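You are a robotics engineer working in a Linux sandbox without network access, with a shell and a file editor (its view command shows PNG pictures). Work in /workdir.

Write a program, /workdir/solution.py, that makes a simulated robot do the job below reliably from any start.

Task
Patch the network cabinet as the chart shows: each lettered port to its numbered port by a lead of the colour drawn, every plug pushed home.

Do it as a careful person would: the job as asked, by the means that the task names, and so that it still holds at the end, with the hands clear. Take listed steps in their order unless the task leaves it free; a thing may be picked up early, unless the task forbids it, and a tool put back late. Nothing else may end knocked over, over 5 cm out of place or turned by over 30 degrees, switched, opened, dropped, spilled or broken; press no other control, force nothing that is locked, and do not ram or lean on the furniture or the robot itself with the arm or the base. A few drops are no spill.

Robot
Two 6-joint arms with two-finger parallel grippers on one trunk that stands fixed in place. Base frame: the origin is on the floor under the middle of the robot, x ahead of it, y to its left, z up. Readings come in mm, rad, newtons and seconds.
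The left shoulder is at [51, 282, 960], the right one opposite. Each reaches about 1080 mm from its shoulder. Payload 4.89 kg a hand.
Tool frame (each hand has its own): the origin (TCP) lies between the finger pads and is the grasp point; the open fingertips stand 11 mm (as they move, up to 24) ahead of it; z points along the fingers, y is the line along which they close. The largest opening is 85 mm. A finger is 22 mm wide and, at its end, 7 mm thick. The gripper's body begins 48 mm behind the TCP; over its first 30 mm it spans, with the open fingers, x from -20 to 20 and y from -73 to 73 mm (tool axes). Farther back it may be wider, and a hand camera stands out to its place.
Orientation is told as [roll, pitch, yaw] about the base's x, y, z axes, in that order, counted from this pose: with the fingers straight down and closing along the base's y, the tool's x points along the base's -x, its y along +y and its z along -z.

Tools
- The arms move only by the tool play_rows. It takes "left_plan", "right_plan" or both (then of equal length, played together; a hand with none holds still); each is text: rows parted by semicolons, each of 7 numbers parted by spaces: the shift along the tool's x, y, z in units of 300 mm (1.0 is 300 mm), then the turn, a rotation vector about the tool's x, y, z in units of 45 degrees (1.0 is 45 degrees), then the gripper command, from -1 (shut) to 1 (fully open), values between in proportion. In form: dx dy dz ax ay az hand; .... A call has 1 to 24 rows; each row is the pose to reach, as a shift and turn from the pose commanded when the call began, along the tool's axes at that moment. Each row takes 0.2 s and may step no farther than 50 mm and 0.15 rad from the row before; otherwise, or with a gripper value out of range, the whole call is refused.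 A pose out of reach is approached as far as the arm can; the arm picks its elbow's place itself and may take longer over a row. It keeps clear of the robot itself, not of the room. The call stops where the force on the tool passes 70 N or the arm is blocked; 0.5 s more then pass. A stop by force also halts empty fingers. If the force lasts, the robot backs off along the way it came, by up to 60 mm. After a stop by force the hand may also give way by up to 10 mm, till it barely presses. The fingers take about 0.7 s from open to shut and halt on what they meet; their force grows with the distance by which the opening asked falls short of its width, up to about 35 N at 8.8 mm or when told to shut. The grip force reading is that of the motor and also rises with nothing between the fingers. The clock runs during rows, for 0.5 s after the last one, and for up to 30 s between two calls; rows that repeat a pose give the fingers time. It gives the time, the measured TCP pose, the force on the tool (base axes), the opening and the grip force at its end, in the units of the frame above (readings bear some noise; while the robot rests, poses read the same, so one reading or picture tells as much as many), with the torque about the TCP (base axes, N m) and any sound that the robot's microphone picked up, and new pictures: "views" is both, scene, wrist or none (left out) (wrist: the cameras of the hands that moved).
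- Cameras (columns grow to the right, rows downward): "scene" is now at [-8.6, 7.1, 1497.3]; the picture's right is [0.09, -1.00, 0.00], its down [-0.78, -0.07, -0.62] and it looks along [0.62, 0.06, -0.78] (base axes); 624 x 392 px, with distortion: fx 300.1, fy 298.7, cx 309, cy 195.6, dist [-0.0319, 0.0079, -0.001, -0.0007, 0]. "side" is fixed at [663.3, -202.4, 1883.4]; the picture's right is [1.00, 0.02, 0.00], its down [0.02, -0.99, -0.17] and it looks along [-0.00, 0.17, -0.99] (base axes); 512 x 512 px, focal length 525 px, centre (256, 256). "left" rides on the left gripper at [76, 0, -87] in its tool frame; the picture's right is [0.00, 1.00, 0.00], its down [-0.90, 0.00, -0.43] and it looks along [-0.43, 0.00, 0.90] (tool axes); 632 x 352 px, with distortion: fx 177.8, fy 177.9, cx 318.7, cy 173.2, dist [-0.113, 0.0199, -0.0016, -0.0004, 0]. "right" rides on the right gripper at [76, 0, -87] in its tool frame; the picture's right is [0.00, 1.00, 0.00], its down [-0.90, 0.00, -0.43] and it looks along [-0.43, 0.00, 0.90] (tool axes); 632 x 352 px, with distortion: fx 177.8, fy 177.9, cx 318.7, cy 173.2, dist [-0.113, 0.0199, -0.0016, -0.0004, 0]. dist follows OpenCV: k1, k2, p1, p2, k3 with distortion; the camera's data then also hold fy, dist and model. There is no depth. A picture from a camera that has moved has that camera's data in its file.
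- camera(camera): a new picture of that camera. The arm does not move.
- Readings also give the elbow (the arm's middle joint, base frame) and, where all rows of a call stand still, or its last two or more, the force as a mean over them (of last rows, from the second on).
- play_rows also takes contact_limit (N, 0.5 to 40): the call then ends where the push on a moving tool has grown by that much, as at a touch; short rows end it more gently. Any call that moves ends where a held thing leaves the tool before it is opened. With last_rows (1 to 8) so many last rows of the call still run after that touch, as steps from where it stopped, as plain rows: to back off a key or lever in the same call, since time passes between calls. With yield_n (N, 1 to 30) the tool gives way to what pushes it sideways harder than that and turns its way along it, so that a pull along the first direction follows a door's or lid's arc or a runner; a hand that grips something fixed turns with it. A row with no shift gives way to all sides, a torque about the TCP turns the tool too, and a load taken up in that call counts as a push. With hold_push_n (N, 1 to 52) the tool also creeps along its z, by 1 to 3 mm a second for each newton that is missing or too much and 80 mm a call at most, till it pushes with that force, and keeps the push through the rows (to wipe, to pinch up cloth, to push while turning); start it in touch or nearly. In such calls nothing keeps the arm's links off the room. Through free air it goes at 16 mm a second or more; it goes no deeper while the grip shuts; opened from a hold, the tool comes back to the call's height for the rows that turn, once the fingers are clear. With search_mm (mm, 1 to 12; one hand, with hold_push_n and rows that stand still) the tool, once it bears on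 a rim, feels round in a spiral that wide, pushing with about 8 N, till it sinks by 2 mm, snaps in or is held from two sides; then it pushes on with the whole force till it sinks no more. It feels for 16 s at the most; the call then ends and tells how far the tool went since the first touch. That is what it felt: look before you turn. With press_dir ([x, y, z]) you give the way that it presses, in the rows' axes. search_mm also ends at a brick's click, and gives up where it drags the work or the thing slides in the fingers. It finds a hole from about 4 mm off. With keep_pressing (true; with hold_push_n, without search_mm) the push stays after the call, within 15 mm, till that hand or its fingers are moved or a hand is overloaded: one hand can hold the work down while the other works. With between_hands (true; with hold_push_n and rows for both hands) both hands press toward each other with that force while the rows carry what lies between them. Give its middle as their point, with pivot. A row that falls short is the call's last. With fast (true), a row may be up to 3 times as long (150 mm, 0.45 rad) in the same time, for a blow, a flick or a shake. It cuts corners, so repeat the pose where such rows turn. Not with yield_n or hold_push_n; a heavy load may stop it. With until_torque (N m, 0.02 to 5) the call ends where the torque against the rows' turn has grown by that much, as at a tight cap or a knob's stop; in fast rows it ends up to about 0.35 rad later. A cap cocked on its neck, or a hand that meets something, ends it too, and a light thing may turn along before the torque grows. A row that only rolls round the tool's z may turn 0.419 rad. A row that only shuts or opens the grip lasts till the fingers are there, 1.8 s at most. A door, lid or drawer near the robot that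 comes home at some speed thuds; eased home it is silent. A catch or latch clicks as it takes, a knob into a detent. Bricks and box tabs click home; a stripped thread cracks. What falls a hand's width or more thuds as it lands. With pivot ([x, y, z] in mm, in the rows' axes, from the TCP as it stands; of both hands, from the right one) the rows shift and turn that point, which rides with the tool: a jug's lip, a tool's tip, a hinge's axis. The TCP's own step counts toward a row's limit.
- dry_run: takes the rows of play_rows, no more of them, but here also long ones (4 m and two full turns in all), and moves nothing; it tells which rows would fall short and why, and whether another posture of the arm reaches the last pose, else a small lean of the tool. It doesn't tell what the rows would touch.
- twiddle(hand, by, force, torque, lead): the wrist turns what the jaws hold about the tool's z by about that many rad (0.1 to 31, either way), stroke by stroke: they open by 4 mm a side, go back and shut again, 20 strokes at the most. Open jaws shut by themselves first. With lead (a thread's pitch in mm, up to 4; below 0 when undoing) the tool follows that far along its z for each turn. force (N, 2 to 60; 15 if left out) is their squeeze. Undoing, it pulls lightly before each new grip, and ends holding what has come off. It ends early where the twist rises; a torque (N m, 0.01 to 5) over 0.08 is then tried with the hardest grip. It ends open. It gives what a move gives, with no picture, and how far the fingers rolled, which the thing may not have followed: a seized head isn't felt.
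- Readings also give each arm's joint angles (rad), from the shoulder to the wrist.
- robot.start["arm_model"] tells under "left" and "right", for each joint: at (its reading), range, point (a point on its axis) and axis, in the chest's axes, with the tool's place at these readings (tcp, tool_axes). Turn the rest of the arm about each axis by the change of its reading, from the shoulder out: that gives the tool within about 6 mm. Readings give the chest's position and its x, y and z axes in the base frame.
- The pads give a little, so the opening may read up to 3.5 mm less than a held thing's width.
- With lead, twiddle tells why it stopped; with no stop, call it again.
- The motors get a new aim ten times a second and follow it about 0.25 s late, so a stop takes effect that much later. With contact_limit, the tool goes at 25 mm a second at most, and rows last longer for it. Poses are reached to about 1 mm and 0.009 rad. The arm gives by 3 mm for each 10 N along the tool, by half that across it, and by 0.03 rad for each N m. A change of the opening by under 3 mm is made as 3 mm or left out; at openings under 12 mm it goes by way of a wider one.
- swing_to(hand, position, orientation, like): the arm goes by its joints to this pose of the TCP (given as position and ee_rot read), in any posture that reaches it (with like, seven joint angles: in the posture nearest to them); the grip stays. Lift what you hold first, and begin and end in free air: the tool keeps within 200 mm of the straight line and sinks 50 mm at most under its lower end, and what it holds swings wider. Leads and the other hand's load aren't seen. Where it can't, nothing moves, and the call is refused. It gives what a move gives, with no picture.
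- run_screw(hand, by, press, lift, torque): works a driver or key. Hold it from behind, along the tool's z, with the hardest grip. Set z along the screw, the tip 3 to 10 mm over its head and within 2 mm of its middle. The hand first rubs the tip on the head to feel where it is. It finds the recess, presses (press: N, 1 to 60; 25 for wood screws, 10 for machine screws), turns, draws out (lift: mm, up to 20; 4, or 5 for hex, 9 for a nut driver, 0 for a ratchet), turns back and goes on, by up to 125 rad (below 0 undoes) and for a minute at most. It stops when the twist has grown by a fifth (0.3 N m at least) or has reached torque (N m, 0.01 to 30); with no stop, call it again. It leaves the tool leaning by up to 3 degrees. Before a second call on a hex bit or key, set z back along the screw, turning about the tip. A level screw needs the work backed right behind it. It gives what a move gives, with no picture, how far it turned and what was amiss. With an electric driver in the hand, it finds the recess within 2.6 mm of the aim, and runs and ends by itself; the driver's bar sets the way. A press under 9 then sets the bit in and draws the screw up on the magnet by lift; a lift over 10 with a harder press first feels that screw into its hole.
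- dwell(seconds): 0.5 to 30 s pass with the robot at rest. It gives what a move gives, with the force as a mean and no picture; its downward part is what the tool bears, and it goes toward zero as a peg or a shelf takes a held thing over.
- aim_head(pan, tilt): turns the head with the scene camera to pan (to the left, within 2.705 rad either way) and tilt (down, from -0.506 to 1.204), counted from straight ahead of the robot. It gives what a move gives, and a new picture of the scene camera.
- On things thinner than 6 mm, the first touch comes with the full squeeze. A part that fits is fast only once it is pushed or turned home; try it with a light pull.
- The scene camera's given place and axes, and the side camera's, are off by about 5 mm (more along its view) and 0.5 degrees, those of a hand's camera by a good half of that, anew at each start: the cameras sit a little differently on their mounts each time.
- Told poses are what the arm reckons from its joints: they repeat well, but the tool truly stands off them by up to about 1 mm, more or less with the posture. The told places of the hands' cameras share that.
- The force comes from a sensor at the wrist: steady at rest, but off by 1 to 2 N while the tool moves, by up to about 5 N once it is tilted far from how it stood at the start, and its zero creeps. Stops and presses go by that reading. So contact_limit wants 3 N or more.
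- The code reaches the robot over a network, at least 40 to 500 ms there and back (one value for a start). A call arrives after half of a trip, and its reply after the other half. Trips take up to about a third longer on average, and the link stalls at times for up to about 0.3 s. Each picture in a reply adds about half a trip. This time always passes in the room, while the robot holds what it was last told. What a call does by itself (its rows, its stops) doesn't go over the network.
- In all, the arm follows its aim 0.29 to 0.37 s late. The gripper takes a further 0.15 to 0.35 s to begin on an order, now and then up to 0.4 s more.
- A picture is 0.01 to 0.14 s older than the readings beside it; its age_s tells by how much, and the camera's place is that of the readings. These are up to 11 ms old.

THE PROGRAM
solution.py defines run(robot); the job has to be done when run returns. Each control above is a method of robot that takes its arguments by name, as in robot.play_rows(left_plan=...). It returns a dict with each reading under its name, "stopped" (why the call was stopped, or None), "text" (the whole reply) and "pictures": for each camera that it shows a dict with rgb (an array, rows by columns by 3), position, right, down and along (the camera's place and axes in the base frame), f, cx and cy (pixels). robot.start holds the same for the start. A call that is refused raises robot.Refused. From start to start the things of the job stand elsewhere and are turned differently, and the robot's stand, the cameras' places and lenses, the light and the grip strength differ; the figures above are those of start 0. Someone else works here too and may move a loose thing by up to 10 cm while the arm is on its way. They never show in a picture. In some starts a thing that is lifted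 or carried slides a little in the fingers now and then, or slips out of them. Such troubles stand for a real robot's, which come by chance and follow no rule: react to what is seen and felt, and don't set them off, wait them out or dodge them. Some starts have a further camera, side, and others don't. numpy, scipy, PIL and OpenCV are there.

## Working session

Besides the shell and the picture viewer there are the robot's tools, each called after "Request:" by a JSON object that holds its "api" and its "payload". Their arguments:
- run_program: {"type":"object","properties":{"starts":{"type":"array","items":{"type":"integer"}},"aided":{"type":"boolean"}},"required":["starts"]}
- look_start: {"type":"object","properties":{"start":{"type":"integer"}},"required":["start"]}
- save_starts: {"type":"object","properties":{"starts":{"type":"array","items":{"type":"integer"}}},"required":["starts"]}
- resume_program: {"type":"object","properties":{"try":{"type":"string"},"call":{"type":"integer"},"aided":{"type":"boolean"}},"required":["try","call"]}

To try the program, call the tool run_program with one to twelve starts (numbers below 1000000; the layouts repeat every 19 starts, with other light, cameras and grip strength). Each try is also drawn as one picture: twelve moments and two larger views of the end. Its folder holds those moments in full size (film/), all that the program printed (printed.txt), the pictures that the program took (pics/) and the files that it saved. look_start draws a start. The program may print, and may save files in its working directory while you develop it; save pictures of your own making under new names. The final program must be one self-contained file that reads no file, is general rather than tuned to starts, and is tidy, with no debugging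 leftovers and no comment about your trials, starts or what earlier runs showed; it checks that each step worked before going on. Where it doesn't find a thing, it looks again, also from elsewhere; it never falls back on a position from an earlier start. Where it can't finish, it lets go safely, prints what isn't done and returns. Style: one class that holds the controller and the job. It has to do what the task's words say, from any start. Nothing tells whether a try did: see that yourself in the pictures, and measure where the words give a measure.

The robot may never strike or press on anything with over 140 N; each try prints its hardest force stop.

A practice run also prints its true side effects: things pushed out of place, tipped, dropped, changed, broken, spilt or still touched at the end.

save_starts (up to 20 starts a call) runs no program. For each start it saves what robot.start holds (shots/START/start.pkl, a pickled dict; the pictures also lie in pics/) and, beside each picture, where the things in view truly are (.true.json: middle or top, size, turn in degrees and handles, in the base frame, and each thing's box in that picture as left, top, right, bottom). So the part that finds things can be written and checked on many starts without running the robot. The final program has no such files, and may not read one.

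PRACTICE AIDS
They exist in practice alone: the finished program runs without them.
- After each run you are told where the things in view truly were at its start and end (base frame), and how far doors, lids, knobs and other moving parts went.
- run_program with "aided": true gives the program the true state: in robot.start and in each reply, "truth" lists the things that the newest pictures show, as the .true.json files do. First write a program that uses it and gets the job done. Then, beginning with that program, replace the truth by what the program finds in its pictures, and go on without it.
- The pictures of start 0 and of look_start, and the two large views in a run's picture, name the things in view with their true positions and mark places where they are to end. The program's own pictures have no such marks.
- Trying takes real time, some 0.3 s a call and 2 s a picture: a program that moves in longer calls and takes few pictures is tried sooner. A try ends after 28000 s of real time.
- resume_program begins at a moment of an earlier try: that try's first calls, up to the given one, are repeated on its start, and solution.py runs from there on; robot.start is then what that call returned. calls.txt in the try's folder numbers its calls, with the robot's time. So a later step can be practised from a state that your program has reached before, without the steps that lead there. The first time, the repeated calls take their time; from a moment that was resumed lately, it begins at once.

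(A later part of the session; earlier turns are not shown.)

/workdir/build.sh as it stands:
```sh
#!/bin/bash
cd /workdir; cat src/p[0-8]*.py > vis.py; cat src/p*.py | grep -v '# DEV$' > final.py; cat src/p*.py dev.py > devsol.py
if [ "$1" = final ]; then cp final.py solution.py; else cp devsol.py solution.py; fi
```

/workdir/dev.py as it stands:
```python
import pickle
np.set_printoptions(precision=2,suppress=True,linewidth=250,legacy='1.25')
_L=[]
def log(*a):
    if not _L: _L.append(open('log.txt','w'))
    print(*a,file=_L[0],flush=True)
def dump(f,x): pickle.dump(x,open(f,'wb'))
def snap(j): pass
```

Request:
{"api": "run_program", "payload": {"starts": [20,22,24,26,28,33]}}

```text
start 20: the program crashed; ended at 39 s after 31 calls; force stops 0; side effects: none; picture: runs/008_start20/film.png
truly, at the start (base frame, mm): blue patch lead middle [394.0, -149.0, 745.0]; blue plug middle [493.0, -128.0, 748.0], turned -65.0 degrees; blue plug middle [474.0, -88.0, 748.0], turned -65.0 degrees; yellow patch lead middle [854.0, -40.0, 751.0]; yellow plug middle [766.0, -86.0, 748.0], turned 105.0 degrees; yellow plug middle [755.0, -44.0, 748.0], turned 105.0 degrees; blue patch lead middle [447.0, -73.0, 752.0]; blue plug middle [542.0, -47.0, 748.0], turned -64.0 degrees; blue plug middle [522.0, -8.0, 748.0], turned -64.0 degrees; green patch lead middle [942.0, -60.0, 745.0]; green plug middle [841.0, -60.0, 748.0], turned 77.0 degrees; green plug middle [850.0, -17.0, 748.0], turned 77.0 degrees; red patch lead middle [344.0, -1.0, 745.0]; red plug middle [441.0, -29.0, 748.0], turned -93.0 degrees; red plug middle [444.0, 15.0, 748.0], turned -93.0 degrees; yellow patch lead middle [970.0, 54.0, 745.0]
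truly, at the end (base frame, mm): blue patch lead middle [394.0, -149.0, 745.0]; blue plug middle [493.0, -128.0, 748.0], turned -65.0 degrees; blue plug middle [474.0, -88.0, 748.0], turned -65.0 degrees; yellow patch lead middle [854.0, -40.0, 751.0]; yellow plug middle [766.0, -86.0, 748.0], turned 105.0 degrees; yellow plug middle [755.0, -44.0, 748.0], turned 105.0 degrees; blue patch lead middle [447.0, -73.0, 752.0]; blue plug middle [542.0, -47.0, 748.0], turned -64.0 degrees; blue plug middle [522.0, -8.0, 748.0], turned -64.0 degrees; green patch lead middle [942.0, -60.0, 745.0]; green plug middle [841.0, -60.0, 748.0], turned 77.0 degrees; green plug middle [850.0, -17.0, 748.0], turned 77.0 degrees; red patch lead middle [344.0, -1.0, 745.0]; red plug middle [441.0, -29.0, 748.0], turned -93.0 degrees; red plug middle [444.0, 15.0, 748.0], turned -93.0 degrees; yellow patch lead middle [970.0, 54.0, 745.0]
Traceback (most recent call last):
  File "solution.py", line 1047, in run
    Patcher(robot).work()
    ~~~~~~~~~~~~~~~~~~~^^
  File "solution.py", line 1038, in work
    if not self.patch(letter, number, colour):
           ~~~~~~~~~~^^^^^^^^^^^^^^^^^^^^^^^^
  File "solution.py", line 1020, in patch
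    self.start_lead(number, colour)
    ~~~~~~~~~~~~~~~^^^^^^^^^^^^^^^^
  File "solution.py", line 985, in start_lead
    gripped, fit = self.take(plug)
                   ~~~~~~~~~^^^^^^
  File "solution.py", line 858, in take
    self.move(pose, step=5, contact_limit=6)
    ~~~~~~~~~^^^^^^^^^^^^^^^^^^^^^^^^^^^^^^^
  File "solution.py", line 624, in move
    return all(self.play(poses[first:first + 24], hand, **options) for first in range(0, len(poses), 24))
  File "solution.py", line 624, in <genexpr>
    return all(self.play(poses[first:first + 24], hand, **options) for first in range(0, len(poses), 24))
               ~~~~~~~~~^^^^^^^^^^^^^^^^^^^^^^^^^^^^^^^^^^^^^^^^^^
  File "solution.py", line 613, in play
    self.reading = self.robot.play_rows(**{hand + "_plan": plan}, **options)
                   ~~~~~~~~~~~~~~~~~~~~^^^^^^^^^^^^^^^^^^^^^^^^^^^^^^^^^^^^^
Refused: row 1 steps farther than a row can; nothing moved

start 22: the program ran to its end; ended at 449 s after 222 calls; force stops 0; side effects: none; picture: runs/008_start22/film.png
truly, at the start (base frame, mm): blue patch lead middle [448.0, -50.0, 745.0]; blue plug middle [549.0, -45.0, 748.0], turned -75.0 degrees; blue plug middle [537.0, -2.0, 748.0], turned -75.0 degrees; yellow patch lead middle [898.0, -28.0, 745.0]; yellow plug middle [800.0, -52.0, 748.0], turned 91.0 degrees; yellow plug middle [799.0, -8.0, 748.0], turned 91.0 degrees; blue patch lead middle [281.0, 9.0, 745.0]; blue plug middle [381.0, -10.0, 748.0], turned -88.0 degrees; blue plug middle [379.0, 34.0, 748.0], turned -88.0 degrees; green patch lead middle [977.0, -23.0, 746.0]; green plug middle [876.0, -27.0, 748.0], turned 79.0 degrees; green plug middle [883.0, 17.0, 748.0], turned 80.0 degrees; red patch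 lead middle [336.0, 89.0, 745.0]; red plug middle [435.0, 67.0, 748.0], turned -90.0 degrees; red plug middle [435.0, 111.0, 748.0], turned -90.0 degrees; yellow patch lead middle [964.0, 70.0, 745.0]
truly, at the end (base frame, mm): blue patch lead middle [627.0, 43.0, 772.0]; blue plug middle [605.0, 136.0, 832.0], turned 10.0 degrees; blue plug middle [587.0, 67.0, 777.0], turned 10.0 degrees; yellow patch lead middle [595.0, 34.0, 770.0]; yellow plug middle [557.0, 60.0, 777.0], turned 8.0 degrees; yellow plug middle [575.0, 130.0, 832.0], turned 9.0 degrees; blue patch lead middle [653.0, -24.0, 753.0]; blue plug middle [633.0, 62.0, 748.0], turned 35.0 degrees; blue plug middle [616.0, 72.0, 777.0], turned 8.0 degrees; green patch lead middle [907.0, -75.0, 745.0]; green plug middle [820.0, -14.0, 748.0], turned 43.0 degrees; green plug middle [874.0, 20.0, 748.0], turned 36.0 degrees; red patch lead middle [336.0, 89.0, 745.0]; red plug middle [435.0, 67.0, 748.0], turned -90.0 degrees; red plug middle [435.0, 111.0, 748.0], turned -90.0 degrees; yellow patch lead middle [964.0, 70.0, 745.0]
Not done: A to 3 (blue).
5 449.0

start 24: the program ran to its end; ended at 522 s after 255 calls; force stops 0; side effects: none; picture: runs/008_start24/film.png
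truly, at the start (base frame, mm): blue patch lead middle [424.0, -8.0, 745.0]; blue plug middle [485.0, -89.0, 748.0], turned -130.0 degrees; blue plug middle [514.0, -55.0, 748.0], turned -130.0 degrees; yellow patch lead middle [843.0, -316.0, 745.0]; yellow plug middle [746.0, -287.0, 748.0], turned 61.0 degrees; yellow plug middle [768.0, -248.0, 748.0], turned 60.0 degrees; blue patch lead middle [407.0, 165.0, 746.0]; blue plug middle [407.0, 67.0, 748.0], turned -162.0 degrees; blue plug middle [472.0, 78.0, 748.0], turned -153.0 degrees; green patch lead middle [920.0, -257.0, 745.0]; green plug middle [822.0, -231.0, 748.0], turned 62.0 degrees; green plug middle [843.0, -192.0, 748.0], turned 62.0 degrees; red patch lead middle [442.0, 176.0, 746.0]; red plug middle [519.0, 102.0, 748.0], turned -125.0 degrees; red plug middle [530.0, 143.0, 748.0], turned -127.0 degrees; yellow patch lead middle [939.0, -193.0, 745.0]
truly, at the end (base frame, mm): blue patch lead middle [580.0, -52.0, 770.0]; blue plug middle [642.0, 24.0, 832.0], turned -43.0 degrees; blue plug middle [577.0, -4.0, 777.0], turned -43.0 degrees; yellow patch lead middle [554.0, -31.0, 770.0]; yellow plug middle [554.0, 16.0, 777.0], turned -44.0 degrees; yellow plug middle [620.0, 43.0, 831.0], turned -41.0 degrees; blue patch lead middle [526.0, -28.0, 808.0]; blue plug middle [598.0, 64.0, 832.0], turned -42.0 degrees; blue plug middle [599.0, -25.0, 777.0], turned -42.0 degrees; green patch lead middle [920.0, -257.0, 745.0]; green plug middle [822.0, -231.0, 748.0], turned 62.0 degrees; green plug middle [843.0, -192.0, 748.0], turned 62.0 degrees; red patch lead middle [443.0, 124.0, 746.0]; red plug middle [540.0, 118.0, 748.0], turned 78.0 degrees; red plug middle [534.0, 147.0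, 750.0], turned 113.0 degrees; yellow patch lead middle [939.0, -193.0, 745.0]
Not done: E to 4 (red).
6 521.6

start 26: the program ran to its end; ended at 961 s after 452 calls; force stops 0; side effects: none; picture: runs/008_start26/film.png
truly, at the start (base frame, mm): blue patch lead middle [416.0, -12.0, 745.0]; blue plug middle [487.0, -85.0, 748.0], turned -123.0 degrees; blue plug middle [511.0, -48.0, 748.0], turned -123.0 degrees; yellow patch lead middle [828.0, -336.0, 745.0]; yellow plug middle [742.0, -284.0, 748.0], turned 46.0 degrees; yellow plug middle [772.0, -252.0, 748.0], turned 46.0 degrees; blue patch lead middle [435.0, 115.0, 745.0]; blue plug middle [466.0, 18.0, 748.0], turned -149.0 degrees; blue plug middle [504.0, 40.0, 748.0], turned -150.0 degrees; green patch lead middle [893.0, -302.0, 745.0]; green plug middle [817.0, -236.0, 748.0], turned 37.0 degrees; green plug middle [852.0, -210.0, 748.0], turned 37.0 degrees; red patch lead middle [474.0, 223.0, 745.0]; red plug middle [491.0, 124.0, 748.0], turned -157.0 degrees; red plug middle [532.0, 141.0, 748.0], turned -158.0 degrees; yellow patch lead middle [852.0, -164.0, 748.0]
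truly, at the end (base frame, mm): blue patch lead middle [645.0, -31.0, 771.0]; blue plug middle [700.0, 51.0, 832.0], turned -37.0 degrees; blue plug middle [639.0, 15.0, 777.0], turned -35.0 degrees; yellow patch lead middle [720.0, -111.0, 811.0]; yellow plug middle [785.0, -89.0, 777.0], turned -36.0 degrees; yellow plug middle [774.0, -1.0, 832.0], turned -35.0 degrees; blue patch lead middle [589.0, -10.0, 808.0]; blue plug middle [652.0, 85.0, 832.0], turned -35.0 degrees; blue plug middle [663.0, -2.0, 777.0], turned -36.0 degrees; green patch lead middle [696.0, -85.0, 810.0]; green plug middle [711.0, -37.0, 777.0], turned -37.0 degrees; green plug middle [725.0, 34.0, 832.0], turned -35.0 degrees; red patch lead middle [768.0, -117.0, 770.0]; red plug middle [823.0, -36.0, 832.0], turned -37.0 degrees; red plug middle [761.0, -71.0, 777.0], turned -36.0 degrees; yellow patch lead middle [609.0, -11.0, 780.0]
16 961.1

start 28: the program crashed; ended at 42 s after 29 calls; force stops 0; side effects: none; picture: runs/008_start28/film.png
truly, at the start (base frame, mm): blue patch lead middle [468.0, -98.0, 745.0]; blue plug middle [560.0, -80.0, 748.0], turned -78.0 degrees; blue plug middle [551.0, -37.0, 748.0], turned -78.0 degrees; yellow patch lead middle [953.0, 3.0, 746.0]; yellow plug middle [866.0, -61.0, 748.0], turned 116.0 degrees; yellow plug middle [861.0, -13.0, 748.0], turned 119.0 degrees; blue patch lead middle [385.0, -41.0, 745.0]; blue plug middle [485.0, -53.0, 748.0], turned -84.0 degrees; blue plug middle [481.0, -9.0, 748.0], turned -84.0 degrees; green patch lead middle [980.0, 70.0, 745.0]; green plug middle [895.0, 27.0, 748.0], turned 98.0 degrees; green plug middle [874.0, 64.0, 748.0], turned 105.0 degrees; red patch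 lead middle [308.0, 16.0, 745.0]; red plug middle [408.0, 30.0, 748.0], turned -69.0 degrees; red plug middle [392.0, 72.0, 748.0], turned -69.0 degrees; yellow patch lead middle [965.0, 131.0, 745.0]
truly, at the end (base frame, mm): blue patch lead middle [468.0, -98.0, 745.0]; blue plug middle [560.0, -80.0, 748.0], turned -78.0 degrees; blue plug middle [551.0, -37.0, 748.0], turned -78.0 degrees; yellow patch lead middle [953.0, 3.0, 746.0]; yellow plug middle [866.0, -61.0, 748.0], turned 116.0 degrees; yellow plug middle [861.0, -13.0, 748.0], turned 119.0 degrees; blue patch lead middle [385.0, -41.0, 745.0]; blue plug middle [485.0, -53.0, 748.0], turned -84.0 degrees; blue plug middle [481.0, -9.0, 748.0], turned -84.0 degrees; green patch lead middle [980.0, 70.0, 745.0]; green plug middle [895.0, 27.0, 748.0], turned 98.0 degrees; green plug middle [874.0, 64.0, 748.0], turned 105.0 degrees; red patch lead middle [308.0, 16.0, 745.0]; red plug middle [408.0, 30.0, 748.0], turned -69.0 degrees; red plug middle [392.0, 72.0, 748.0], turned -69.0 degrees; yellow patch lead middle [965.0, 131.0, 745.0]
Traceback (most recent call last):
  File "solution.py", line 1047, in run
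    Patcher(robot).work()
    ~~~~~~~~~~~~~~~~~~~^^
  File "solution.py", line 1038, in work
    if not self.patch(letter, number, colour):
           ~~~~~~~~~~^^^^^^^^^^^^^^^^^^^^^^^^
  File "solution.py", line 1020, in patch
    self.start_lead(number, colour)
    ~~~~~~~~~~~~~~~^^^^^^^^^^^^^^^^
  File "solution.py", line 985, in start_lead
    gripped, fit = self.take(plug)
                   ~~~~~~~~~^^^^^^
  File "solution.py", line 852, in take
    close = self.examine(plug)
  File "solution.py", line 834, in examine
    self.travel(beside)
    ~~~~~~~~~~~^^^^^^^^
  File "solution.py", line 649, in travel
    return self.move(self.lifted(start, 190), self.lifted(target, 190), target)
           ~~~~~~~~~^^^^^^^^^^^^^^^^^^^^^^^^^^^^^^^^^^^^^^^^^^^^^^^^^^^^^^^^^^^
  File "solution.py", line 624, in move
    return all(self.play(poses[first:first + 24], hand, **options) for first in range(0, len(poses), 24))
  File "solution.py", line 624, in <genexpr>
    return all(self.play(poses[first:first + 24], hand, **options) for first in range(0, len(poses), 24))
               ~~~~~~~~~^^^^^^^^^^^^^^^^^^^^^^^^^^^^^^^^^^^^^^^^^^
  File "solution.py", line 613, in play
    self.reading = self.robot.play_rows(**{hand + "_plan": plan}, **options)
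                   ~~~~~~~~~~~~~~~~~~~~^^^^^^^^^^^^^^^^^^^^^^^^^^^^^^^^^^^^^
Refused: row 1 steps farther than a row can; nothing moved

start 33: the program ran to its end; ended at 460 s after 221 calls; force stops 1, the hardest at 85 N; side effects: wnw plug blue1a on the floor; wnw plug blue1b on the floor; picture: runs/008_start33/film.png
truly, at the start (base frame, mm): blue patch lead middle [467.0, -89.0, 745.0]; blue plug middle [558.0, -132.0, 748.0], turned -102.0 degrees; blue plug middle [568.0, -89.0, 748.0], turned -102.0 degrees; yellow patch lead middle [783.0, -310.0, 745.0]; yellow plug middle [711.0, -245.0, 748.0], turned 45.0 degrees; yellow plug middle [743.0, -214.0, 748.0], turned 45.0 degrees; blue patch lead middle [445.0, 78.0, 745.0]; blue plug middle [519.0, 8.0, 748.0], turned -120.0 degrees; blue plug middle [541.0, 46.0, 748.0], turned -120.0 degrees; green patch lead middle [913.0, -302.0, 745.0]; green plug middle [813.0, -285.0, 748.0], turned 68.0 degrees; green plug middle [830.0, -244.0, 748.0], turned 68.0 degrees; red patch lead middle [491.0, 172.0, 745.0]; red plug middle [548.0, 88.0, 748.0], turned -133.0 degrees; red plug middle [578.0, 120.0, 748.0], turned -133.0 degrees; yellow patch lead middle [994.0, -281.0, 745.0]
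truly, at the end (base frame, mm): blue patch lead middle [521.0, -180.0, 4.0]; blue plug middle [662.0, -163.0, 6.0], turned 86.0 degrees; blue plug middle [476.0, -312.0, 9.0], turned -8.0 degrees; yellow patch lead middle [552.0, -157.0, 792.0]; yellow plug middle [590.0, -85.0, 777.0], turned -34.0 degrees; yellow plug middle [602.0, -64.0, 810.0], turned -33.0 degrees; blue patch lead middle [629.0, -153.0, 777.0]; blue plug middle [676.0, -59.0, 831.0], turned -33.0 degrees; blue plug middle [618.0, -99.0, 777.0], turned -32.0 degrees; green patch lead middle [913.0, -302.0, 745.0]; green plug middle [813.0, -285.0, 748.0], turned 68.0 degrees; green plug middle [830.0, -244.0, 748.0], turned 68.0 degrees; red patch lead middle [491.0, 172.0, 745.0]; red plug middle [548.0, 88.0, 748.0], turned -133.0 degrees; red plug middle [578.0, 120.0, 748.0], turned -133.0 degrees; yellow patch lead middle [994.0, -281.0, 745.0]
Not done: A to 3 (blue).
4 459.9
```

```bash
cd /workdir; grep -v '    push' runs/008_start26/log.txt | cut -c1-190 | head -150
```

```text
chart [340, 430, 1380] 0.6 True False
chart [340, 430, 1380] 0.45 False False
chart [340, 430, 1380] 0.8 True False
cabinet [705.92 -19.56 741.64] 0.9521522781821063 [ 0.02 -0.7  -3.52  0.    0.   -0.  ]
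LOWER 0 yellow 16.5
survey 15 [(1, -114, -218), (3, -152, -191), (0, 30, 234), (2, -109, 217), (0, 83, -228), (0, -7, 259), (3, -194, -184), (1, -73, -231), (1, 140, 256), (3, -101, -133), (2, -68, 201), (2, -1
  cand [ -99.93 -132.67] 0.96 side -1.0 direct True True crowd 0.0
  cand [ -62.93 -108.78] 0.95 side 1.0 direct True True crowd 0.0
  cand [-151.41 -191.41] 0.97 side 1.0 direct True True crowd 0.0
  fit [-100.06 -130.64    6.36] [-0.01  0.    2.08] 0.23 crowd 0.0
  grip 13.9 [-3.92 -0.02 21.34] [-0.99  0.    0.14] True [ 0.84 -0.14  0.2 ]
  track 5 of 16 [ 0.75 -0.31  0.  ] -0.001
  inhand [ 2.91 -0.61 -1.51] perp -0.99 tilt 0.021 0.26
UPPER 9 102.0
  track 13 of 15 [-0.89 -0.06  0.  ] 0.001
  mates [(array([-48.,  20.]), -0.25, 0.82, -3.3, 13), (array([-196., -186.]), 1.49, 0.96, -3376.1, 90), (array([-152., -192.]), 1.49, 0.95, -3231.4, 89)]
  fit [-46.58  20.19   5.93] [ 0.05 -0.01 -0.33] 0.16 crowd 0.0
  grip 13.9 [-3.49  0.09 20.63] [-0.99  0.    0.15] True [0.5  0.85 1.3 ]
  track 10 of 15 [0.28 0.24 0.  ] -0.001
  inhand [ 2.28 -0.47 -2.3 ] perp 0.04 tilt 0.03 0.38
LOWER 1 blue 141.3
  cand [-179.7   142.79] 0.99 side 1.0 direct True True crowd 0.0
  cand [-108.2   218.24] 0.99 side 1.0 direct True True crowd 0.0
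  cand [-136.45  144.12] 0.99 side -1.0 direct True True crowd 0.0
  cand [-68.24 200.04] 0.98 side -1.0 direct True True crowd 0.0
  fit [-137.27  142.6     4.74] [-0.07 -0.01 -1.54] 0.19 crowd 0.0
  grip 13.9 [-4.01  0.02 20.51] [-0.99  0.    0.15] True [-0.68  0.62  2.1 ]
  track 3 of 14 [-0.34  0.46  0.  ] 0.001
  inhand [-0.88 -0.47 -1.16] perp 1.45 tilt 0.026 0.23
UPPER 10 213.5
  track 11 of 13 [-0.15 -0.48  0.  ] 0.0
  mates [(array([-50., -21.]), -0.43, 1.0, -2.0, 7), (array([-67., 200.]), -2.0, 0.99, -2277.0, 97), (array([-107.,  218.]), -2.0, 1.0, -2299.6, 99)]
  fit [-48.85 -20.46   5.47] [ 0.04 -0.03 -0.4 ] 0.14 crowd 0.0
  grip 13.9 [-4.49  0.16 20.75] [-0.99  0.    0.15] True [0.22 0.03 1.4 ]
  track 7 of 13 [0.37 0.15 0.  ] -0.0
  inhand [-14.84  -0.4   12.54] perp 1.45 tilt -0.076 0.54
LOWER 2 blue 253.1
  cand [-108.63  216.47] 0.96 side 1.0 direct True True crowd 0.0
  cand [-69.83 199.9 ] 0.93 side -1.0 direct True True crowd 0.0
  fit [-68.4  200.12   5.43] [-0.03 -0.02 -2.  ] 0.17 crowd 0.0
  grip 13.9 [-4.21  0.49 20.79] [-0.99 -0.    0.15] True [0.22 0.03 0.5 ]
  track 2 of 12 [0.42 0.24 0.  ] 0.001
  inhand [-0.15 -0.19 -0.18] perp 0.23 tilt 0.036 0.21
UPPER 8 324.8
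  track 10 of 11 [-0.47 -0.47  0.  ] 0.001
  mates [(array([-59., -65.]), -0.6, 0.99, -2.5, 6)]
  fit [-59.06 -63.95   5.67] [ 0.03 -0.03 -0.54] 0.14 crowd 0.0
  grip 13.9 [-3.99  0.15 20.78] [-0.99 -0.    0.15] True [0.68 0.6  0.9 ]
  track 9 of 11 [ 0.39 -0.38  0.  ] -0.002
  inhand [-5.01 -0.77  4.64] perp 0.21 tilt -0.025 0.31
LOWER 3 red 368.2
  cand [  82.97 -228.79] 1.0 side -1.0 direct True True crowd 0.0
  cand [ 117.58 -253.26] 1.0 side 1.0 direct True False crowd 0.0
  fit [  82.86 -228.31    5.37] [-0.01 -0.03  0.96] 0.13 crowd 0.0
  grip 14.4 [-4.35 -0.54 22.44] [-0.99 -0.    0.15] True [0.57 0.41 1.4 ]
  track 1 of 10 [ 0.34 -0.27  0.  ] 0.0
  inhand [-1.54 -0.33  2.16] perp -0.45 tilt 0.012 0.27
  !! stop stopped in row 2 (right hand): it sank and bears again, or is held from two sides; the commanded pose is now the measured one off [4.52 8.99 1.  ] [-1.3, -0.4, 0.3]
    search [ 7.02  0.23 -0.45] stopped in row 2 (right hand): it sank and bears again, or is held from two sides; the commanded pose is now the measured one None
UPPER 12 449.8
  track 8 of 9 [-0.45 -0.19  0.  ] -0.0
  mates [(array([-44., -72.]), -0.25, 1.0, -2.0, 8), (array([ -7., 259.]), -2.17, 0.8, -6384.1, 113), (array([ 31., 237.]), -2.17, 0.75, -6128.9, 113)]
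  fit [-44.08 -71.92   6.05] [-0.01 -0.03 -0.33] 0.17 crowd 0.0
  grip 13.9 [-3.87  0.34 20.76] [-0.99 -0.    0.15] True [0.47 0.21 1.4 ]
  track 3 of 9 [0.45 0.09 0.  ] -0.001
  inhand [-23.52  -0.01  20.85] perp 1.89 tilt -0.09 0.54
LOWER 4 green 490.2
  cand [-113.4  -218.16] 0.99 side -1.0 direct True True crowd 0.0
  cand [ -71.34 -232.41] 0.99 side 1.0 direct True True crowd 0.0
  fit [-112.57 -216.85    4.7 ] [ 0.03 -0.04  1.26] 0.19 crowd 0.0
  grip 13.9 [-4.01 -0.16 20.68] [-0.99  0.    0.15] True [0.55 0.27 1.4 ]
  track 0 of 8 [0. 0. 0.] 0.0
  inhand [-1.41 -0.33  1.48] perp -0.06 tilt 0.004 0.3
UPPER 11 560.6
  track 6 of 7 [-0.01 -0.29  0.  ] -0.001
  mates [(array([ -59., -120.]), -0.43, 0.94, -2.6, 8)]
  fit [ -57.79 -121.14    5.06] [-0.03 -0.02 -0.5 ] 0.17 crowd 0.0
  grip 13.9 [-3.35  0.48 20.9 ] [-0.99  0.    0.15] True [0.02 1.   1.4 ]
  track 5 of 7 [ 0.64 -0.23  0.  ] -0.001
  inhand [-23.76  -0.4   20.53] perp 2.23 tilt -0.098 0.49
LOWER 5 green 603.0
  cand [138.94 255.13] 0.97 side 1.0 direct True True crowd 0.0
  cand [183.09 244.83] 0.97 side -1.0 direct True True crowd 0.0
  fit [182.41 244.47   4.76] [-0.01 -0.03 -1.8 ] 0.19 crowd 0.0
  grip 13.9 [-4.62 -0.28 21.47] [-0.99 -0.01  0.15] True [-0.01  0.36  1.2 ]
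  track 0 of 6 [0. 0. 0.] 0.0
  inhand [-4.79 -0.43  3.21] perp 1.09 tilt -0.01 0.37
UPPER 14 682.5
  track 4 of 5 [ 0.3  -0.36  0.  ] -0.001
  mates [(array([ -51., -136.]), -0.43, 0.97, -2.2, 8), (array([-34., -33.]), 2.89, 0.4, -10.3, 38)]
  fit [ -50.18 -135.34    5.74] [ 0.04 -0.02 -0.39] 0.21 crowd 0.0
  grip 13.9 [-3.44 -0.2  20.8 ] [-0.99  0.    0.15] True [0.36 0.87 0.8 ]
  track 1 of 5 [0.57 0.13 0.  ] 0.001
  inhand [-26.37  -0.04  21.14] perp 3.66 tilt 0.347 0.39
LOWER 6 red 721.0
  cand [ -8.06 258.31] 1.0 side 1.0 direct True True crowd 0.0
  cand [ 29.8  236.16] 1.0 side -1.0 direct True True crowd 0.0
  fit [ 29.65 235.97   5.97] [ 0.03 -0.   -2.13] 0.14 crowd 0.0
  grip 13.9 [-4.04  0.08 20.68] [-0.99  0.    0.15] True [-0.2   0.97  1.1 ]
  track 0 of 4 [0. 0. 0.] 0.0
  inhand [-1.86 -0.5   1.47] perp 0.27 tilt 0.017 0.38
UPPER 15 797.9
  track 2 of 3 [ 0.11 -0.2   0.  ] -0.002
  mates [(array([ -49., -168.]), -0.43, 1.0, -1.9, 7)]
  fit [ -48.13 -167.63    5.47] [-0.01 -0.02 -0.42] 0.17 crowd 0.0
  grip 13.9 [-4.38  0.13 21.34] [-0.99  0.    0.15] True [-0.2   0.97  1.6 ]
  track 0 of 3 [0. 0. 0.] 0.0
  inhand [-21.5   -0.19  20.4 ] perp 0.56 tilt -0.277 0.54
LOWER 7 yellow 837.8
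  cand [-195.83 -185.23] 0.98 side -1.0 direct True True crowd 0.0
  cand [-152.37 -191.12] 0.97 side 1.0 direct True True crowd 0.0
  fit [-194.9  -183.73    5.47] [ 0.07 -0.01  1.42] 0.22 crowd 0.0
  grip 13.9 [-4.02  0.67 20.93] [-0.99  0.    0.15] True [ 1.06 -0.11  0.5 ]
  track 0 of 2 [0. 0. 0.] 0.0
  inhand [ 3.37 -0.52 -3.3 ] perp 0.02 tilt 0.12 0.5
UPPER 13 912.3
  track 0 of 1 [0. 0. 0.] 0.0
  mates [(array([ -56., -207.]), -0.6, 0.89, -1.9, 8)]
  fit [ -55.13 -205.8     6.66] [-0.    0.02 -0.47] 0.29 crowd 0.0
  grip 13.9 [-3.83 -0.26 20.64] [-0.99 -0.01  0.15] True [0.23 1.39 1.7 ]
  track 0 of 1 [0. 0. 0.] 0.0
  inhand [ 2.31 -0.97 -1.31] perp -0.7 tilt -0.049 0.57
```

View /workdir/runs/008_start26/film.png

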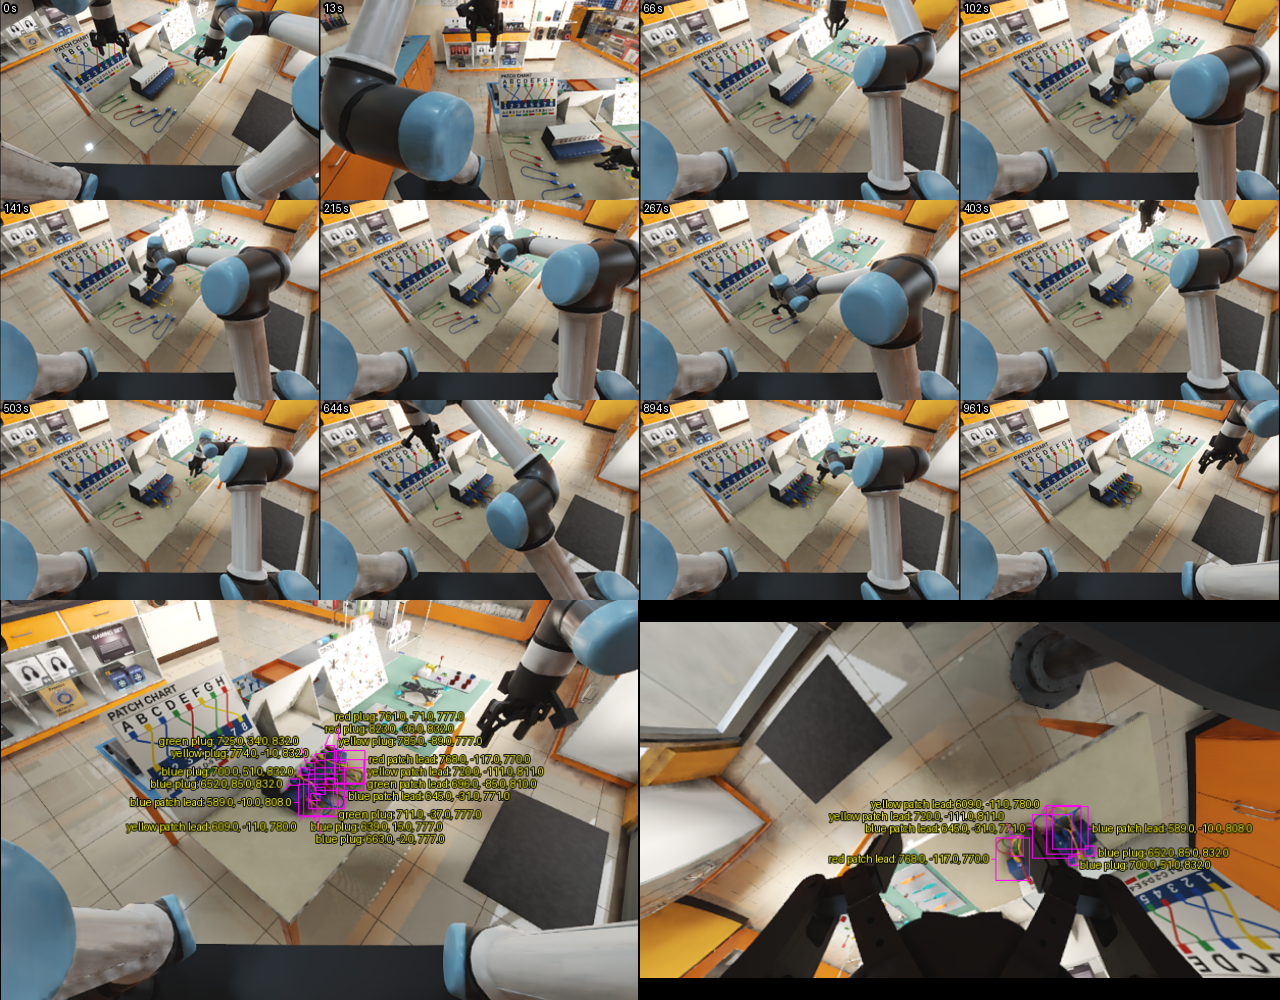

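```bash
cd /workdir && f(){ grep -v '    push\|^chart\|track' runs/008_start$1/log.txt | cut -c1-210; }; echo 22; f 22 | tail -32; echo 24; f 24 | tail -36; grep -A12 'LOWER 3' runs/008_start26/log.txt | grep -m6 push;  grep -B1 -A10 'search' runs/008_start26/log.txt | cut -c1-150
```

```text
22
UPPER 10 231.7
  mates [(array([-48., -21.]), -0.36, 0.98, -2.0, 7), (array([-49., 294.]), -1.75, 0.96, -4952.0, 107), (array([ -5., 288.]), -1.75, 0.97, -5430.0, 106), (array([-16.,  85.]), 3.13, 0.4, -561.7, 58)]
  fit [-49.52 -20.17   6.12] [-0.02 -0.01 -0.42] 0.15 crowd 0.0
  grip 14.0 [-3.51 -0.43 20.95] [-0.99  0.    0.15] True [0.13 0.18 0.  ]
  inhand [-15.45   0.63  14.06] perp 0.84 tilt -0.085 0.49
LOWER 2 blue 270.9
  cand [ -6.16 289.02] 0.96 side -1.0 direct True True crowd 0.0
  cand [-50.16 293.01] 0.95 side 1.0 direct True True crowd 0.0
  fit [ -4.81 286.38   5.98] [-0.02 -0.   -1.72] 0.19 crowd 0.0
  grip 14.0 [-3.85  0.22 21.11] [-0.99  0.    0.15] True [-0.04  0.31  1.3 ]
  inhand [-1.94  1.11  2.31] perp -0.29 tilt -0.001 0.18
UPPER 8 341.4
  mates [(array([-12.,  54.]), 3.13, 0.54, -39.0, 55), (array([-30.,  19.]), -2.97, 0.39, -17.1, 41), (array([-17.,  89.]), 3.13, 0.37, -68.4, 62)]
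  fit [-33.69  20.01   8.56] [-0.08 -0.23 -2.89] 0.74 crowd 0.24
  !! stop stopped in row 3 (right hand): the force on the tool changed by as much as was asked; the commanded pose now lies on the row's line, as far along as the tool got off [ 1.89 -3.5  22.8 ] [-0.6, 0.1, 0.
  grip 0.0 [-3.29 -0.22 42.52] [-0.93  0.   -0.37] False [0.07 0.39 0.7 ]
UPPER 8 362.2
  mates [(array([-13.,  56.]), 3.13, 0.68, -40.2, 52), (array([-32.,  19.]), -2.97, 0.51, -16.8, 39)]
  fit [-32.39  19.44   2.75] [0.11 0.36 3.08] 0.77 crowd 0.3
  !! stop stopped in row 6 (right hand): the force on the tool changed by as much as was asked; the commanded pose now lies on the row's line, as far along as the tool got off [ 1.59 -2.15 10.61] [2.5, 0.4, 1.9
  grip 0.0 [-4.52  0.47 33.18] [-0.99 -0.    0.13] True [-0.46  1.91  4.8 ]
UPPER 8 387.7
  mates [(array([-31.,  21.]), -2.8, 0.48, -17.7, 40)]
  fit [-32.63  19.27   5.48] [ 0.33  0.29 -2.92] 0.8 crowd 0.39
  !! stop stopped in row 5 (right hand): the force on the tool changed by as much as was asked; the commanded pose now lies on the row's line, as far along as the tool got off [ 1.6  -0.72  9.99] [1.9, 0.2, 1.9
  grip 0.0 [-4.91 -0.29 31.03] [-0.99  0.    0.14] True [0.03 0.71 2.4 ]
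UPPER 8 412.7
  mates [(array([-24.,  27.]), -1.75, 0.52, -22.0, 45), (array([-17.,  89.]), -2.97, 0.38, -76.9, 62)]
  not there
UPPER 8 428.1
  mates [(array([-27.,  24.]), -1.75, 0.51, -18.6, 41), (array([-17.,  89.]), 3.13, 0.47, -56.2, 60)]
  not there
24
  inhand [-1.64 -0.35  0.9 ] perp 0.48 tilt -0.02 0.14
UPPER 8 376.3
  mates [(array([-72., -81.]), -0.67, 0.95, -2.1, 5), (array([-12.,  55.]), -3.11, 0.54, -25.1, 50)]
  fit [-74.97 -79.59   6.18] [ 0.04 -0.   -0.61] 0.19 crowd 0.0
  grip 14.1 [-3.73  0.29 20.79] [-0.99  0.    0.15] True [ 0.   0.  -0.4]
  inhand [-0.1  -0.44  1.08] perp -0.72 tilt -0.024 0.11
LOWER 3 red 420.1
  cand [ 54.37 186.91] 0.92 side -1.0 direct True True crowd 0.23
  cand [ 69.63 205.86] 0.92 side 1.0 direct True True crowd 0.19
  fit [ 52.41 185.63   7.31] [-0.05  0.03 -1.04] 0.37 crowd 0.23
  !! stop stopped in row 5 (right hand): the force on the tool changed by as much as was asked; the commanded pose now lies on the row's line, as far along as the tool got off [-1.07  0.16 11.02] [0.2, -0.6, 0.
  grip 0.0 [-3.49  0.21 31.87] [-0.99  0.    0.15] True [-0.37 -0.33 -0.7 ]
LOWER 3 red 438.6
  cand [ 54.24 183.86] 0.97 side -1.0 direct True True crowd 0.2
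  cand [ 69.5  202.81] 0.91 side 1.0 direct True True crowd 0.29
  fit [ 53.06 186.05   7.02] [ 0.02  0.05 -1.03] 0.43 crowd 0.26
  !! stop stopped in row 6 (right hand): the force on the tool changed by as much as was asked; the commanded pose now lies on the row's line, as far along as the tool got off [-0.88  0.26 11.02] [0.1, 0.2, 0.7
  grip 0.0 [-3.64 -0.22 31.12] [-0.99 -0.    0.15] True [-0.24 -0.48 -0.3 ]
LOWER 3 red 458.7
  cand [ 54.58 184.03] 0.98 side -1.0 direct True True crowd 0.12
  cand [ 70.   205.81] 0.92 side 1.0 direct True True crowd 0.23
  fit [ 54.54 186.68   6.52] [ 0.    0.04 -1.05] 0.42 crowd 0.18
  !! stop stopped in row 6 (right hand): the force on the tool changed by as much as was asked; the commanded pose now lies on the row's line, as far along as the tool got off [-0.52  1.39 11.22] [0.8, -1.2, 0.
  grip 0.0 [-4.21 -0.11 31.94] [-0.99 -0.    0.15] True [-0.22 -0.2  -0.7 ]
LOWER 3 red 478.4
  cand [ 54.79 186.37] 0.97 side -1.0 direct True True crowd 0.12
  cand [ 71.55 206.65] 0.93 side 1.0 direct True True crowd 0.19
  fit [ 70.24 208.     8.39] [ 0.05 -0.12 -0.43] 0.36 crowd 0.18
  !! stop stopped in row 5 (right hand): the force on the tool changed by as much as was asked; the commanded pose now lies on the row's line, as far along as the tool got off [-1.97 -1.12  8.01] [0.5, -0.6, 0.
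  grip 0.0 [-3.66  0.25 30.88] [-0.98 -0.    0.18] True [-0.6  -0.53 -0.3 ]
LOWER 3 red 497.7
  cand [ 54.98 185.87] 0.97 side -1.0 direct True True crowd 0.13
  cand [ 71.74 206.15] 0.93 side 1.0 direct True True crowd 0.17
  fit [ 71.13 207.05   7.53] [ 0.03 -0.09 -0.42] 0.4 crowd 0.15
  !! stop stopped in row 6 (right hand): the force on the tool changed by as much as was asked; the commanded pose now lies on the row's line, as far along as the tool got off [-2.39  0.04  8.99] [0.2, -0.8, -0
  grip 0.0 [-4.06 -1.08 30.94] [-0.99  0.    0.13] True [-0.12 -0.77 -0.9 ]
    push [-2.  0.  0.] tip [-2.39  0.89  0.13] F [-0.62  0.18  0.2 ] 
    push [1.   0.03 0.03] tip [ 0.82  0.4  -0.27] F [-0.59  0.31 -0.3 ] 
    push [ 4.    0.07 -0.01] tip [ 0.94  0.39 -0.4 ] F [-9.49  1.96  1.8 ] 
    push [5.92 0.37 0.26] tip [ 1.04  0.4  -0.29] F [-14.47  -0.36   2.2 ] 
  !! stop stopped in row 2 (right hand): it sank and bears again, or is held from two sides; the commanded pose is now the measured one off [4.52 8.99
    search [ 7.02  0.23 -0.45] stopped in row 2 (right hand): it sank and bears again, or is held from two sides; the commanded pose is now the measur
    push [ 7.02  0.23 -0.45] tip [ 6.98  0.62 -0.43] F [0.43 0.43 0.2 ] 
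    push [10.02  0.3  -0.42] tip [ 7.03  0.51 -0.46] F [-9.22  1.91  1.7 ] 
    push [11.98  0.59 -0.16] tip [ 8.42  0.29 -0.19] F [-11.9  -0.    1.7] 
    push [13.5   0.58  0.09] tip [10.37  0.42 -0.39] F [-10.82   1.75   1.3 ] 
    push [15.19  0.85  0.29] tip [12.63  0.45 -0.46] F [-10.09  -0.31   1.3 ] snap
UPPER 12 449.8
  track 8 of 9 [-0.45 -0.19  0.  ] -0.0
  mates [(array([-44., -72.]), -0.25, 1.0, -2.0, 8), (array([ -7., 259.]), -2.17, 0.8, -6384.1, 113), (array([ 31., 237.]), -2.17, 0.75, -6128.9, 113)
  fit [-44.08 -71.92   6.05] [-0.01 -0.03 -0.33] 0.17 crowd 0.0
  grip 13.9 [-3.87  0.34 20.76] [-0.99 -0.    0.15] True [0.47 0.21 1.4 ]
```

```bash
cd /workdir && grep -v '^chart' runs/008_start33/log.txt | cut -c1-200 | head -90; tail -4 runs/008_start20/log.txt | cut -c1-250; tail -4 runs/008_start28/log.txt | cut -c1-250; tail -3 runs/008_start28/calls.txt | cut -c1-300
```

```text
cabinet [689.64 -84.63 744.19] 0.7968830350720713 [ 5.5   1.93 -3.76  0.   -0.   -0.  ]
LOWER 0 yellow 15.1
survey 14 [(1, -16, -212), (2, -124, 62), (0, 70, 226), (0, 26, 225), (2, -88, 88), (1, 161, 234), (3, -98, -131), (3, 61, -257), (2, -8, 200), (3, -54, -131), (2, -53, 190), (3, 105, -262), (1, 202, 
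  cand [ -98.15 -129.16] 0.99 side -1.0 direct True True crowd 0.0
  cand [ -54.33 -131.08] 0.98 side 1.0 direct True True crowd 0.0
  fit [-100.23 -128.41    5.55] [ 0.05 -0.01  1.55] 0.19 crowd 0.0
  grip 13.9 [-4.78 -0.11 21.46] [-0.99 -0.    0.15] True [0.   0.42 0.7 ]
  track 5 of 16 [0.94 0.17 0.  ] -0.003
  inhand [-0.29  1.26  0.87] perp -0.4 tilt -0.016 0.27
    push [-2.  0.  0.] tip [-2.59  0.2  -0.23] F [ 0.57 -0.01  0.1 ] 
    push [ 1.   -0.    0.01] tip [ 0.73 -0.26 -0.06] F [ 0.56 -0.29  0.2 ] 
    push [ 4.   -0.04  0.04] tip [ 2.47 -1.22 -0.3 ] F [-3.42 -2.22  1.1 ] 
    push [ 6.93 -0.38  0.21] tip [ 5.49 -1.32 -0.13] F [-4.76 -2.    0.3 ] 
    push [ 9.64 -0.68  0.26] tip [ 6.87 -0.94 -0.09] F [-7.59 -1.96  0.6 ] 
    push [11.87 -0.97  0.34] tip [ 7.84 -1.19 -0.22] F [-11.61  -0.72   2.5 ] 
    push [13.44 -1.08  0.72] tip [ 8.81 -1.06 -0.26] F [-13.66  -0.9    2.6 ] 
    push [14.94 -1.21  1.11] tip [ 8.83 -1.04 -0.25] F [-16.84  -0.8    1.3 ] 
    push [16.44 -1.33  1.3 ] tip [11.67 -1.16 -0.22] F [-12.1   -0.92   0.5 ] snap
UPPER 9 99.7
  track 13 of 15 [ 0.51 -0.06  0.  ] 0.003
  mates [(array([-52.,  13.]), -0.1, 0.94, -2.7, 9), (array([  60., -255.]), 1.47, 0.79, -4771.1, 100)]
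  fit [-53.31  13.61   6.43] [ 0.03  0.   -0.13] 0.17 crowd 0.0
  grip 13.9 [-4.55  0.45 21.02] [-0.99 -0.    0.15] True [-0.42  0.15  0.2 ]
  track 9 of 15 [0.77 0.48 0.  ] -0.001
  inhand [-0.02  1.32  0.89] perp -0.61 tilt -0.015 0.46
    push [-2.  0.  0.] tip [-1.46 -0.26 -0.3 ] F [ 0.36  0.49 -0.1 ] 
    push [ 1.    0.07 -0.01] tip [ 1.44 -0.37 -0.4 ] F [-0.43 -0.7  -0.3 ] 
    push [ 4.   -0.03 -0.06] tip [ 3.83 -0.77 -0.43] F [-3.42 -1.8   1.  ] 
    push [ 6.93 -0.3   0.09] tip [ 6.02 -0.93 -0.33] F [-3.28 -2.08  2.  ] 
    push [ 9.88 -0.61  0.39] tip [ 7.94 -0.84 -0.33] F [-8.13  0.02  2.5 ] 
    push [12.03 -0.61  0.77] tip [ 9.05 -0.59 -0.59] F [-10.75  -0.16   0.8 ] 
    push [13.74 -0.63  0.89] tip [11.38 -0.88 -0.49] F [-8.51 -1.74  0.  ] 
    push [15.82 -0.9   0.89] tip [12.86 -0.76 -0.29] F [-9.34 -0.74 -0.1 ] snap
LOWER 1 blue 137.3
  cand [-126.72   66.57] 0.54 side 1.0 direct True True crowd 0.06
  cand [-88.33  84.51] 0.5 side -1.0 direct True True crowd 0.11
  fit [-87.32  85.21   4.86] [ 0.01 -0.01 -1.01] 0.43 crowd 0.15
  !! stop stopped in row 5 (right hand): the force on the tool changed by as much as was asked; the commanded pose now lies on the row's line, as far along as the tool got off [-0.5   0.9   9.73] [-0.
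  grip 1.9 [-3.3  -0.67 30.95] [-0.99  0.    0.15] True [-0.13  0.71  4.  ]
LOWER 1 blue 158.9
  cand [-126.17   64.94] 0.55 side 1.0 direct True True crowd 0.06
  cand [-84.95  82.85] 0.52 side -1.0 direct True True crowd 0.14
  fit [-86.25  84.89   4.84] [-0.05 -0.01 -1.03] 0.32 crowd 0.16
  !! stop stopped in row 5 (right hand): the force on the tool changed by as much as was asked; the commanded pose now lies on the row's line, as far along as the tool got off [-0.89  0.19 10.73] [0.1
  grip 0.0 [-3.6   0.43 30.69] [-0.99 -0.    0.15] True [0.   0.42 0.5 ]
LOWER 1 blue 178.8
  cand [-89.62  67.07] 0.78 side -1.0 direct True True crowd 0.1
  cand [-126.42   64.66] 0.63 side 1.0 direct True True crowd 0.07
  fit [-124.04   62.66    6.58] [ 0.03  0.02 -0.95] 0.26 crowd 0.08
  grip 13.9 [-4.   -0.35 22.25] [-0.99  0.    0.15] True [0.01 0.99 3.9 ]
LOWER 1 blue 218.4
  cand [-52.65 190.76] 1.0 side 1.0 direct True True crowd 0.0
  cand [-10.13 198.76] 1.0 side -1.0 direct True True crowd 0.0
  cand [-88.02  66.71] 0.64 side -1.0 direct True True crowd 0.13
  fit [ -8.85 198.17   4.45] [-0.   -0.   -1.33] 0.22 crowd 0.0
  grip 13.9 [-4.37 -0.23 21.62] [-0.99 -0.    0.15] True [-0.35 -0.07  0.7 ]
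  track 3 of 14 [-0.02  0.97  0.  ] 0.001
  inhand [-1.91  1.84  1.86] perp 0.06 tilt -0.026 0.21
    push [-2.  0.  0.] tip [-2.02 -0.27 -0.37] F [ 0.42 -0.15 -0.2 ] 
    push [ 1.   -0.02 -0.03] tip [ 0.88 -0.17 -0.27] F [-0.43 -0.42  0.6 ] 
    push [ 4.   -0.08  0.06] tip [ 3.49 -0.92  0.03] F [-1.93 -1.75  0.9 ] 
    push [ 7.   -0.35  0.2 ] tip [ 5.85 -0.89 -0.23] F [-2.9  -0.32  1.  ] 
    push [10.   -0.39  0.34] tip [ 8.21 -1.   -0.1 ] F [-5.39 -1.49  2.6 ] 
    push [12.6  -0.62  0.73] tip [ 9.73 -0.99 -0.26] F [-8.28 -0.12  0.9 ] 
    push [14.72 -0.64  0.87] tip [11.92 -1.14 -0.16] F [-8.79 -1.6   0.3 ] 
    push [16.76 -0.88  0.92] tip [13.69 -1.18 -0.16] F [-8.84  0.17  1.1 ] snap
UPPER 10 287.3
  track 12 of 13 [ 0.45 -0.34  0.  ] 0.002
  mates [(array([-142.,   44.]), -1.15, 0.98, -5.3, 19), (array([-46., -13.]), -0.27, 0.99, -1.9, 8), (array([-88.,  66.]), -1.15, 0.35, -79.2, 96)]
  fit [-46.56 -13.94   4.65] [ 0.03 -0.01 -0.26] 0.14 crowd 0.0
  grip 13.9 [-3.64 -0.31 20.88] [-0.99 -0.    0.15] True [-1.06  0.37  1.1 ]
  track 8 of 13 [0.9  0.29 0.  ] -0.0
  inhand [-22.24   2.11  19.19] perp 2.59 tilt -0.065 0.55
    push [-2.  0.  0.] tip [-1.84  0.26 -0.26] F [-0.15 -0.56 -0.1 ] 
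    push [ 1.   -0.08 -0.01] tip [ 1.    0.23 -0.46] F [ 0.06 -0.78 -0.2 ] 
    push [ 4.   -0.2  -0.04] tip [ 3.53 -0.7   0.34] F [-1.72 -2.24 -0.5 ] 
    push [ 7.   -0.54 -0.12] tip [ 5.8  -0.8   0.24] F [-4.12 -1.65 -0.3 ] 
    push [ 9.81 -0.79 -0.16] tip [ 8.24 -0.85  0.18] F [-5.59 -0.71  0.3 ] 
    push [12.38 -0.89 -0.12] tip [ 9.43 -1.   -0.05] F [-9.2  -0.18  1.1 ] 
    push [14.35 -0.92  0.05] tip [11.12 -0.96  0.25] F [-10.32   0.26   1.4 ] 
    push [16.13 -0.88  0.26] tip [13.64 -1.06 -0.09] F [-7.99 -0.12  1.1 ] snap
LOWER 2 blue 325.9
  cand [-92.04  70.81] 0.63 side -1.0 direct True True crowd 0.18
  fit [-88.48  65.79   3.82] [-0.01  0.05 -1.06] 0.47 crowd 0.2
  grip 12.4 [-3.25  0.11 21.63] [-0.99 -0.    0.15] True [-0.7   0.29  1.  ]
  !! stop stopped in row 1 (right hand): the held thing left the tool; the commanded pose is now the measured one off [  -0.85    0.27 -389.99] [-0.4, 0.0, 0.5]
  !! stop stopped in row 4 (right hand): the force on the tool passed its limit at 85 N (the readings are from after the stop); the commanded pose is now the measured one off [22.17 11.12 37.1 ] [1.6,
  !! stop stopped in row 8 (right hand): the force on the tool changed by as much as was asked; the commanded pose now lies on the row's line, as far along as the tool got off [  -0.1    -0.9  -243.59
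LOWER 2 blue 353.7
  cand [-140.23   34.3 ] 0.99 side 1.0 direct True True crowd 0.0
  !! stop None off [ 35.3  -35.19 119.17] [-0.3, 0.5, 0.0]
  fit [ -21.85 -202.98    6.54] [-0.02 -0.04  1.27] 0.17 crowd 0.0
  !! stop None off [ 27.58 -35.89 147.38] [0.2, 0.8, -0.7]
  !! stop None off [ 12.03 -22.19 105.43] [0.1, 0.7, 0.2]
  cand [-166.65 -168.77] 0.98 side -1.0 direct True True crowd 0.0
  cand [-118.64 -174.68] 0.95 side 1.0 direct True True crowd 0.0
  cand [ -13.93 -209.32] 0.87 side -1.0 direct True False crowd 0.0
  !! stop None off [24.64 37.99 10.82] [-0.4, 0.0, 0.2]
26 35.7 s play_rows
27 35.8 s camera
28 42.1 s play_rows
```

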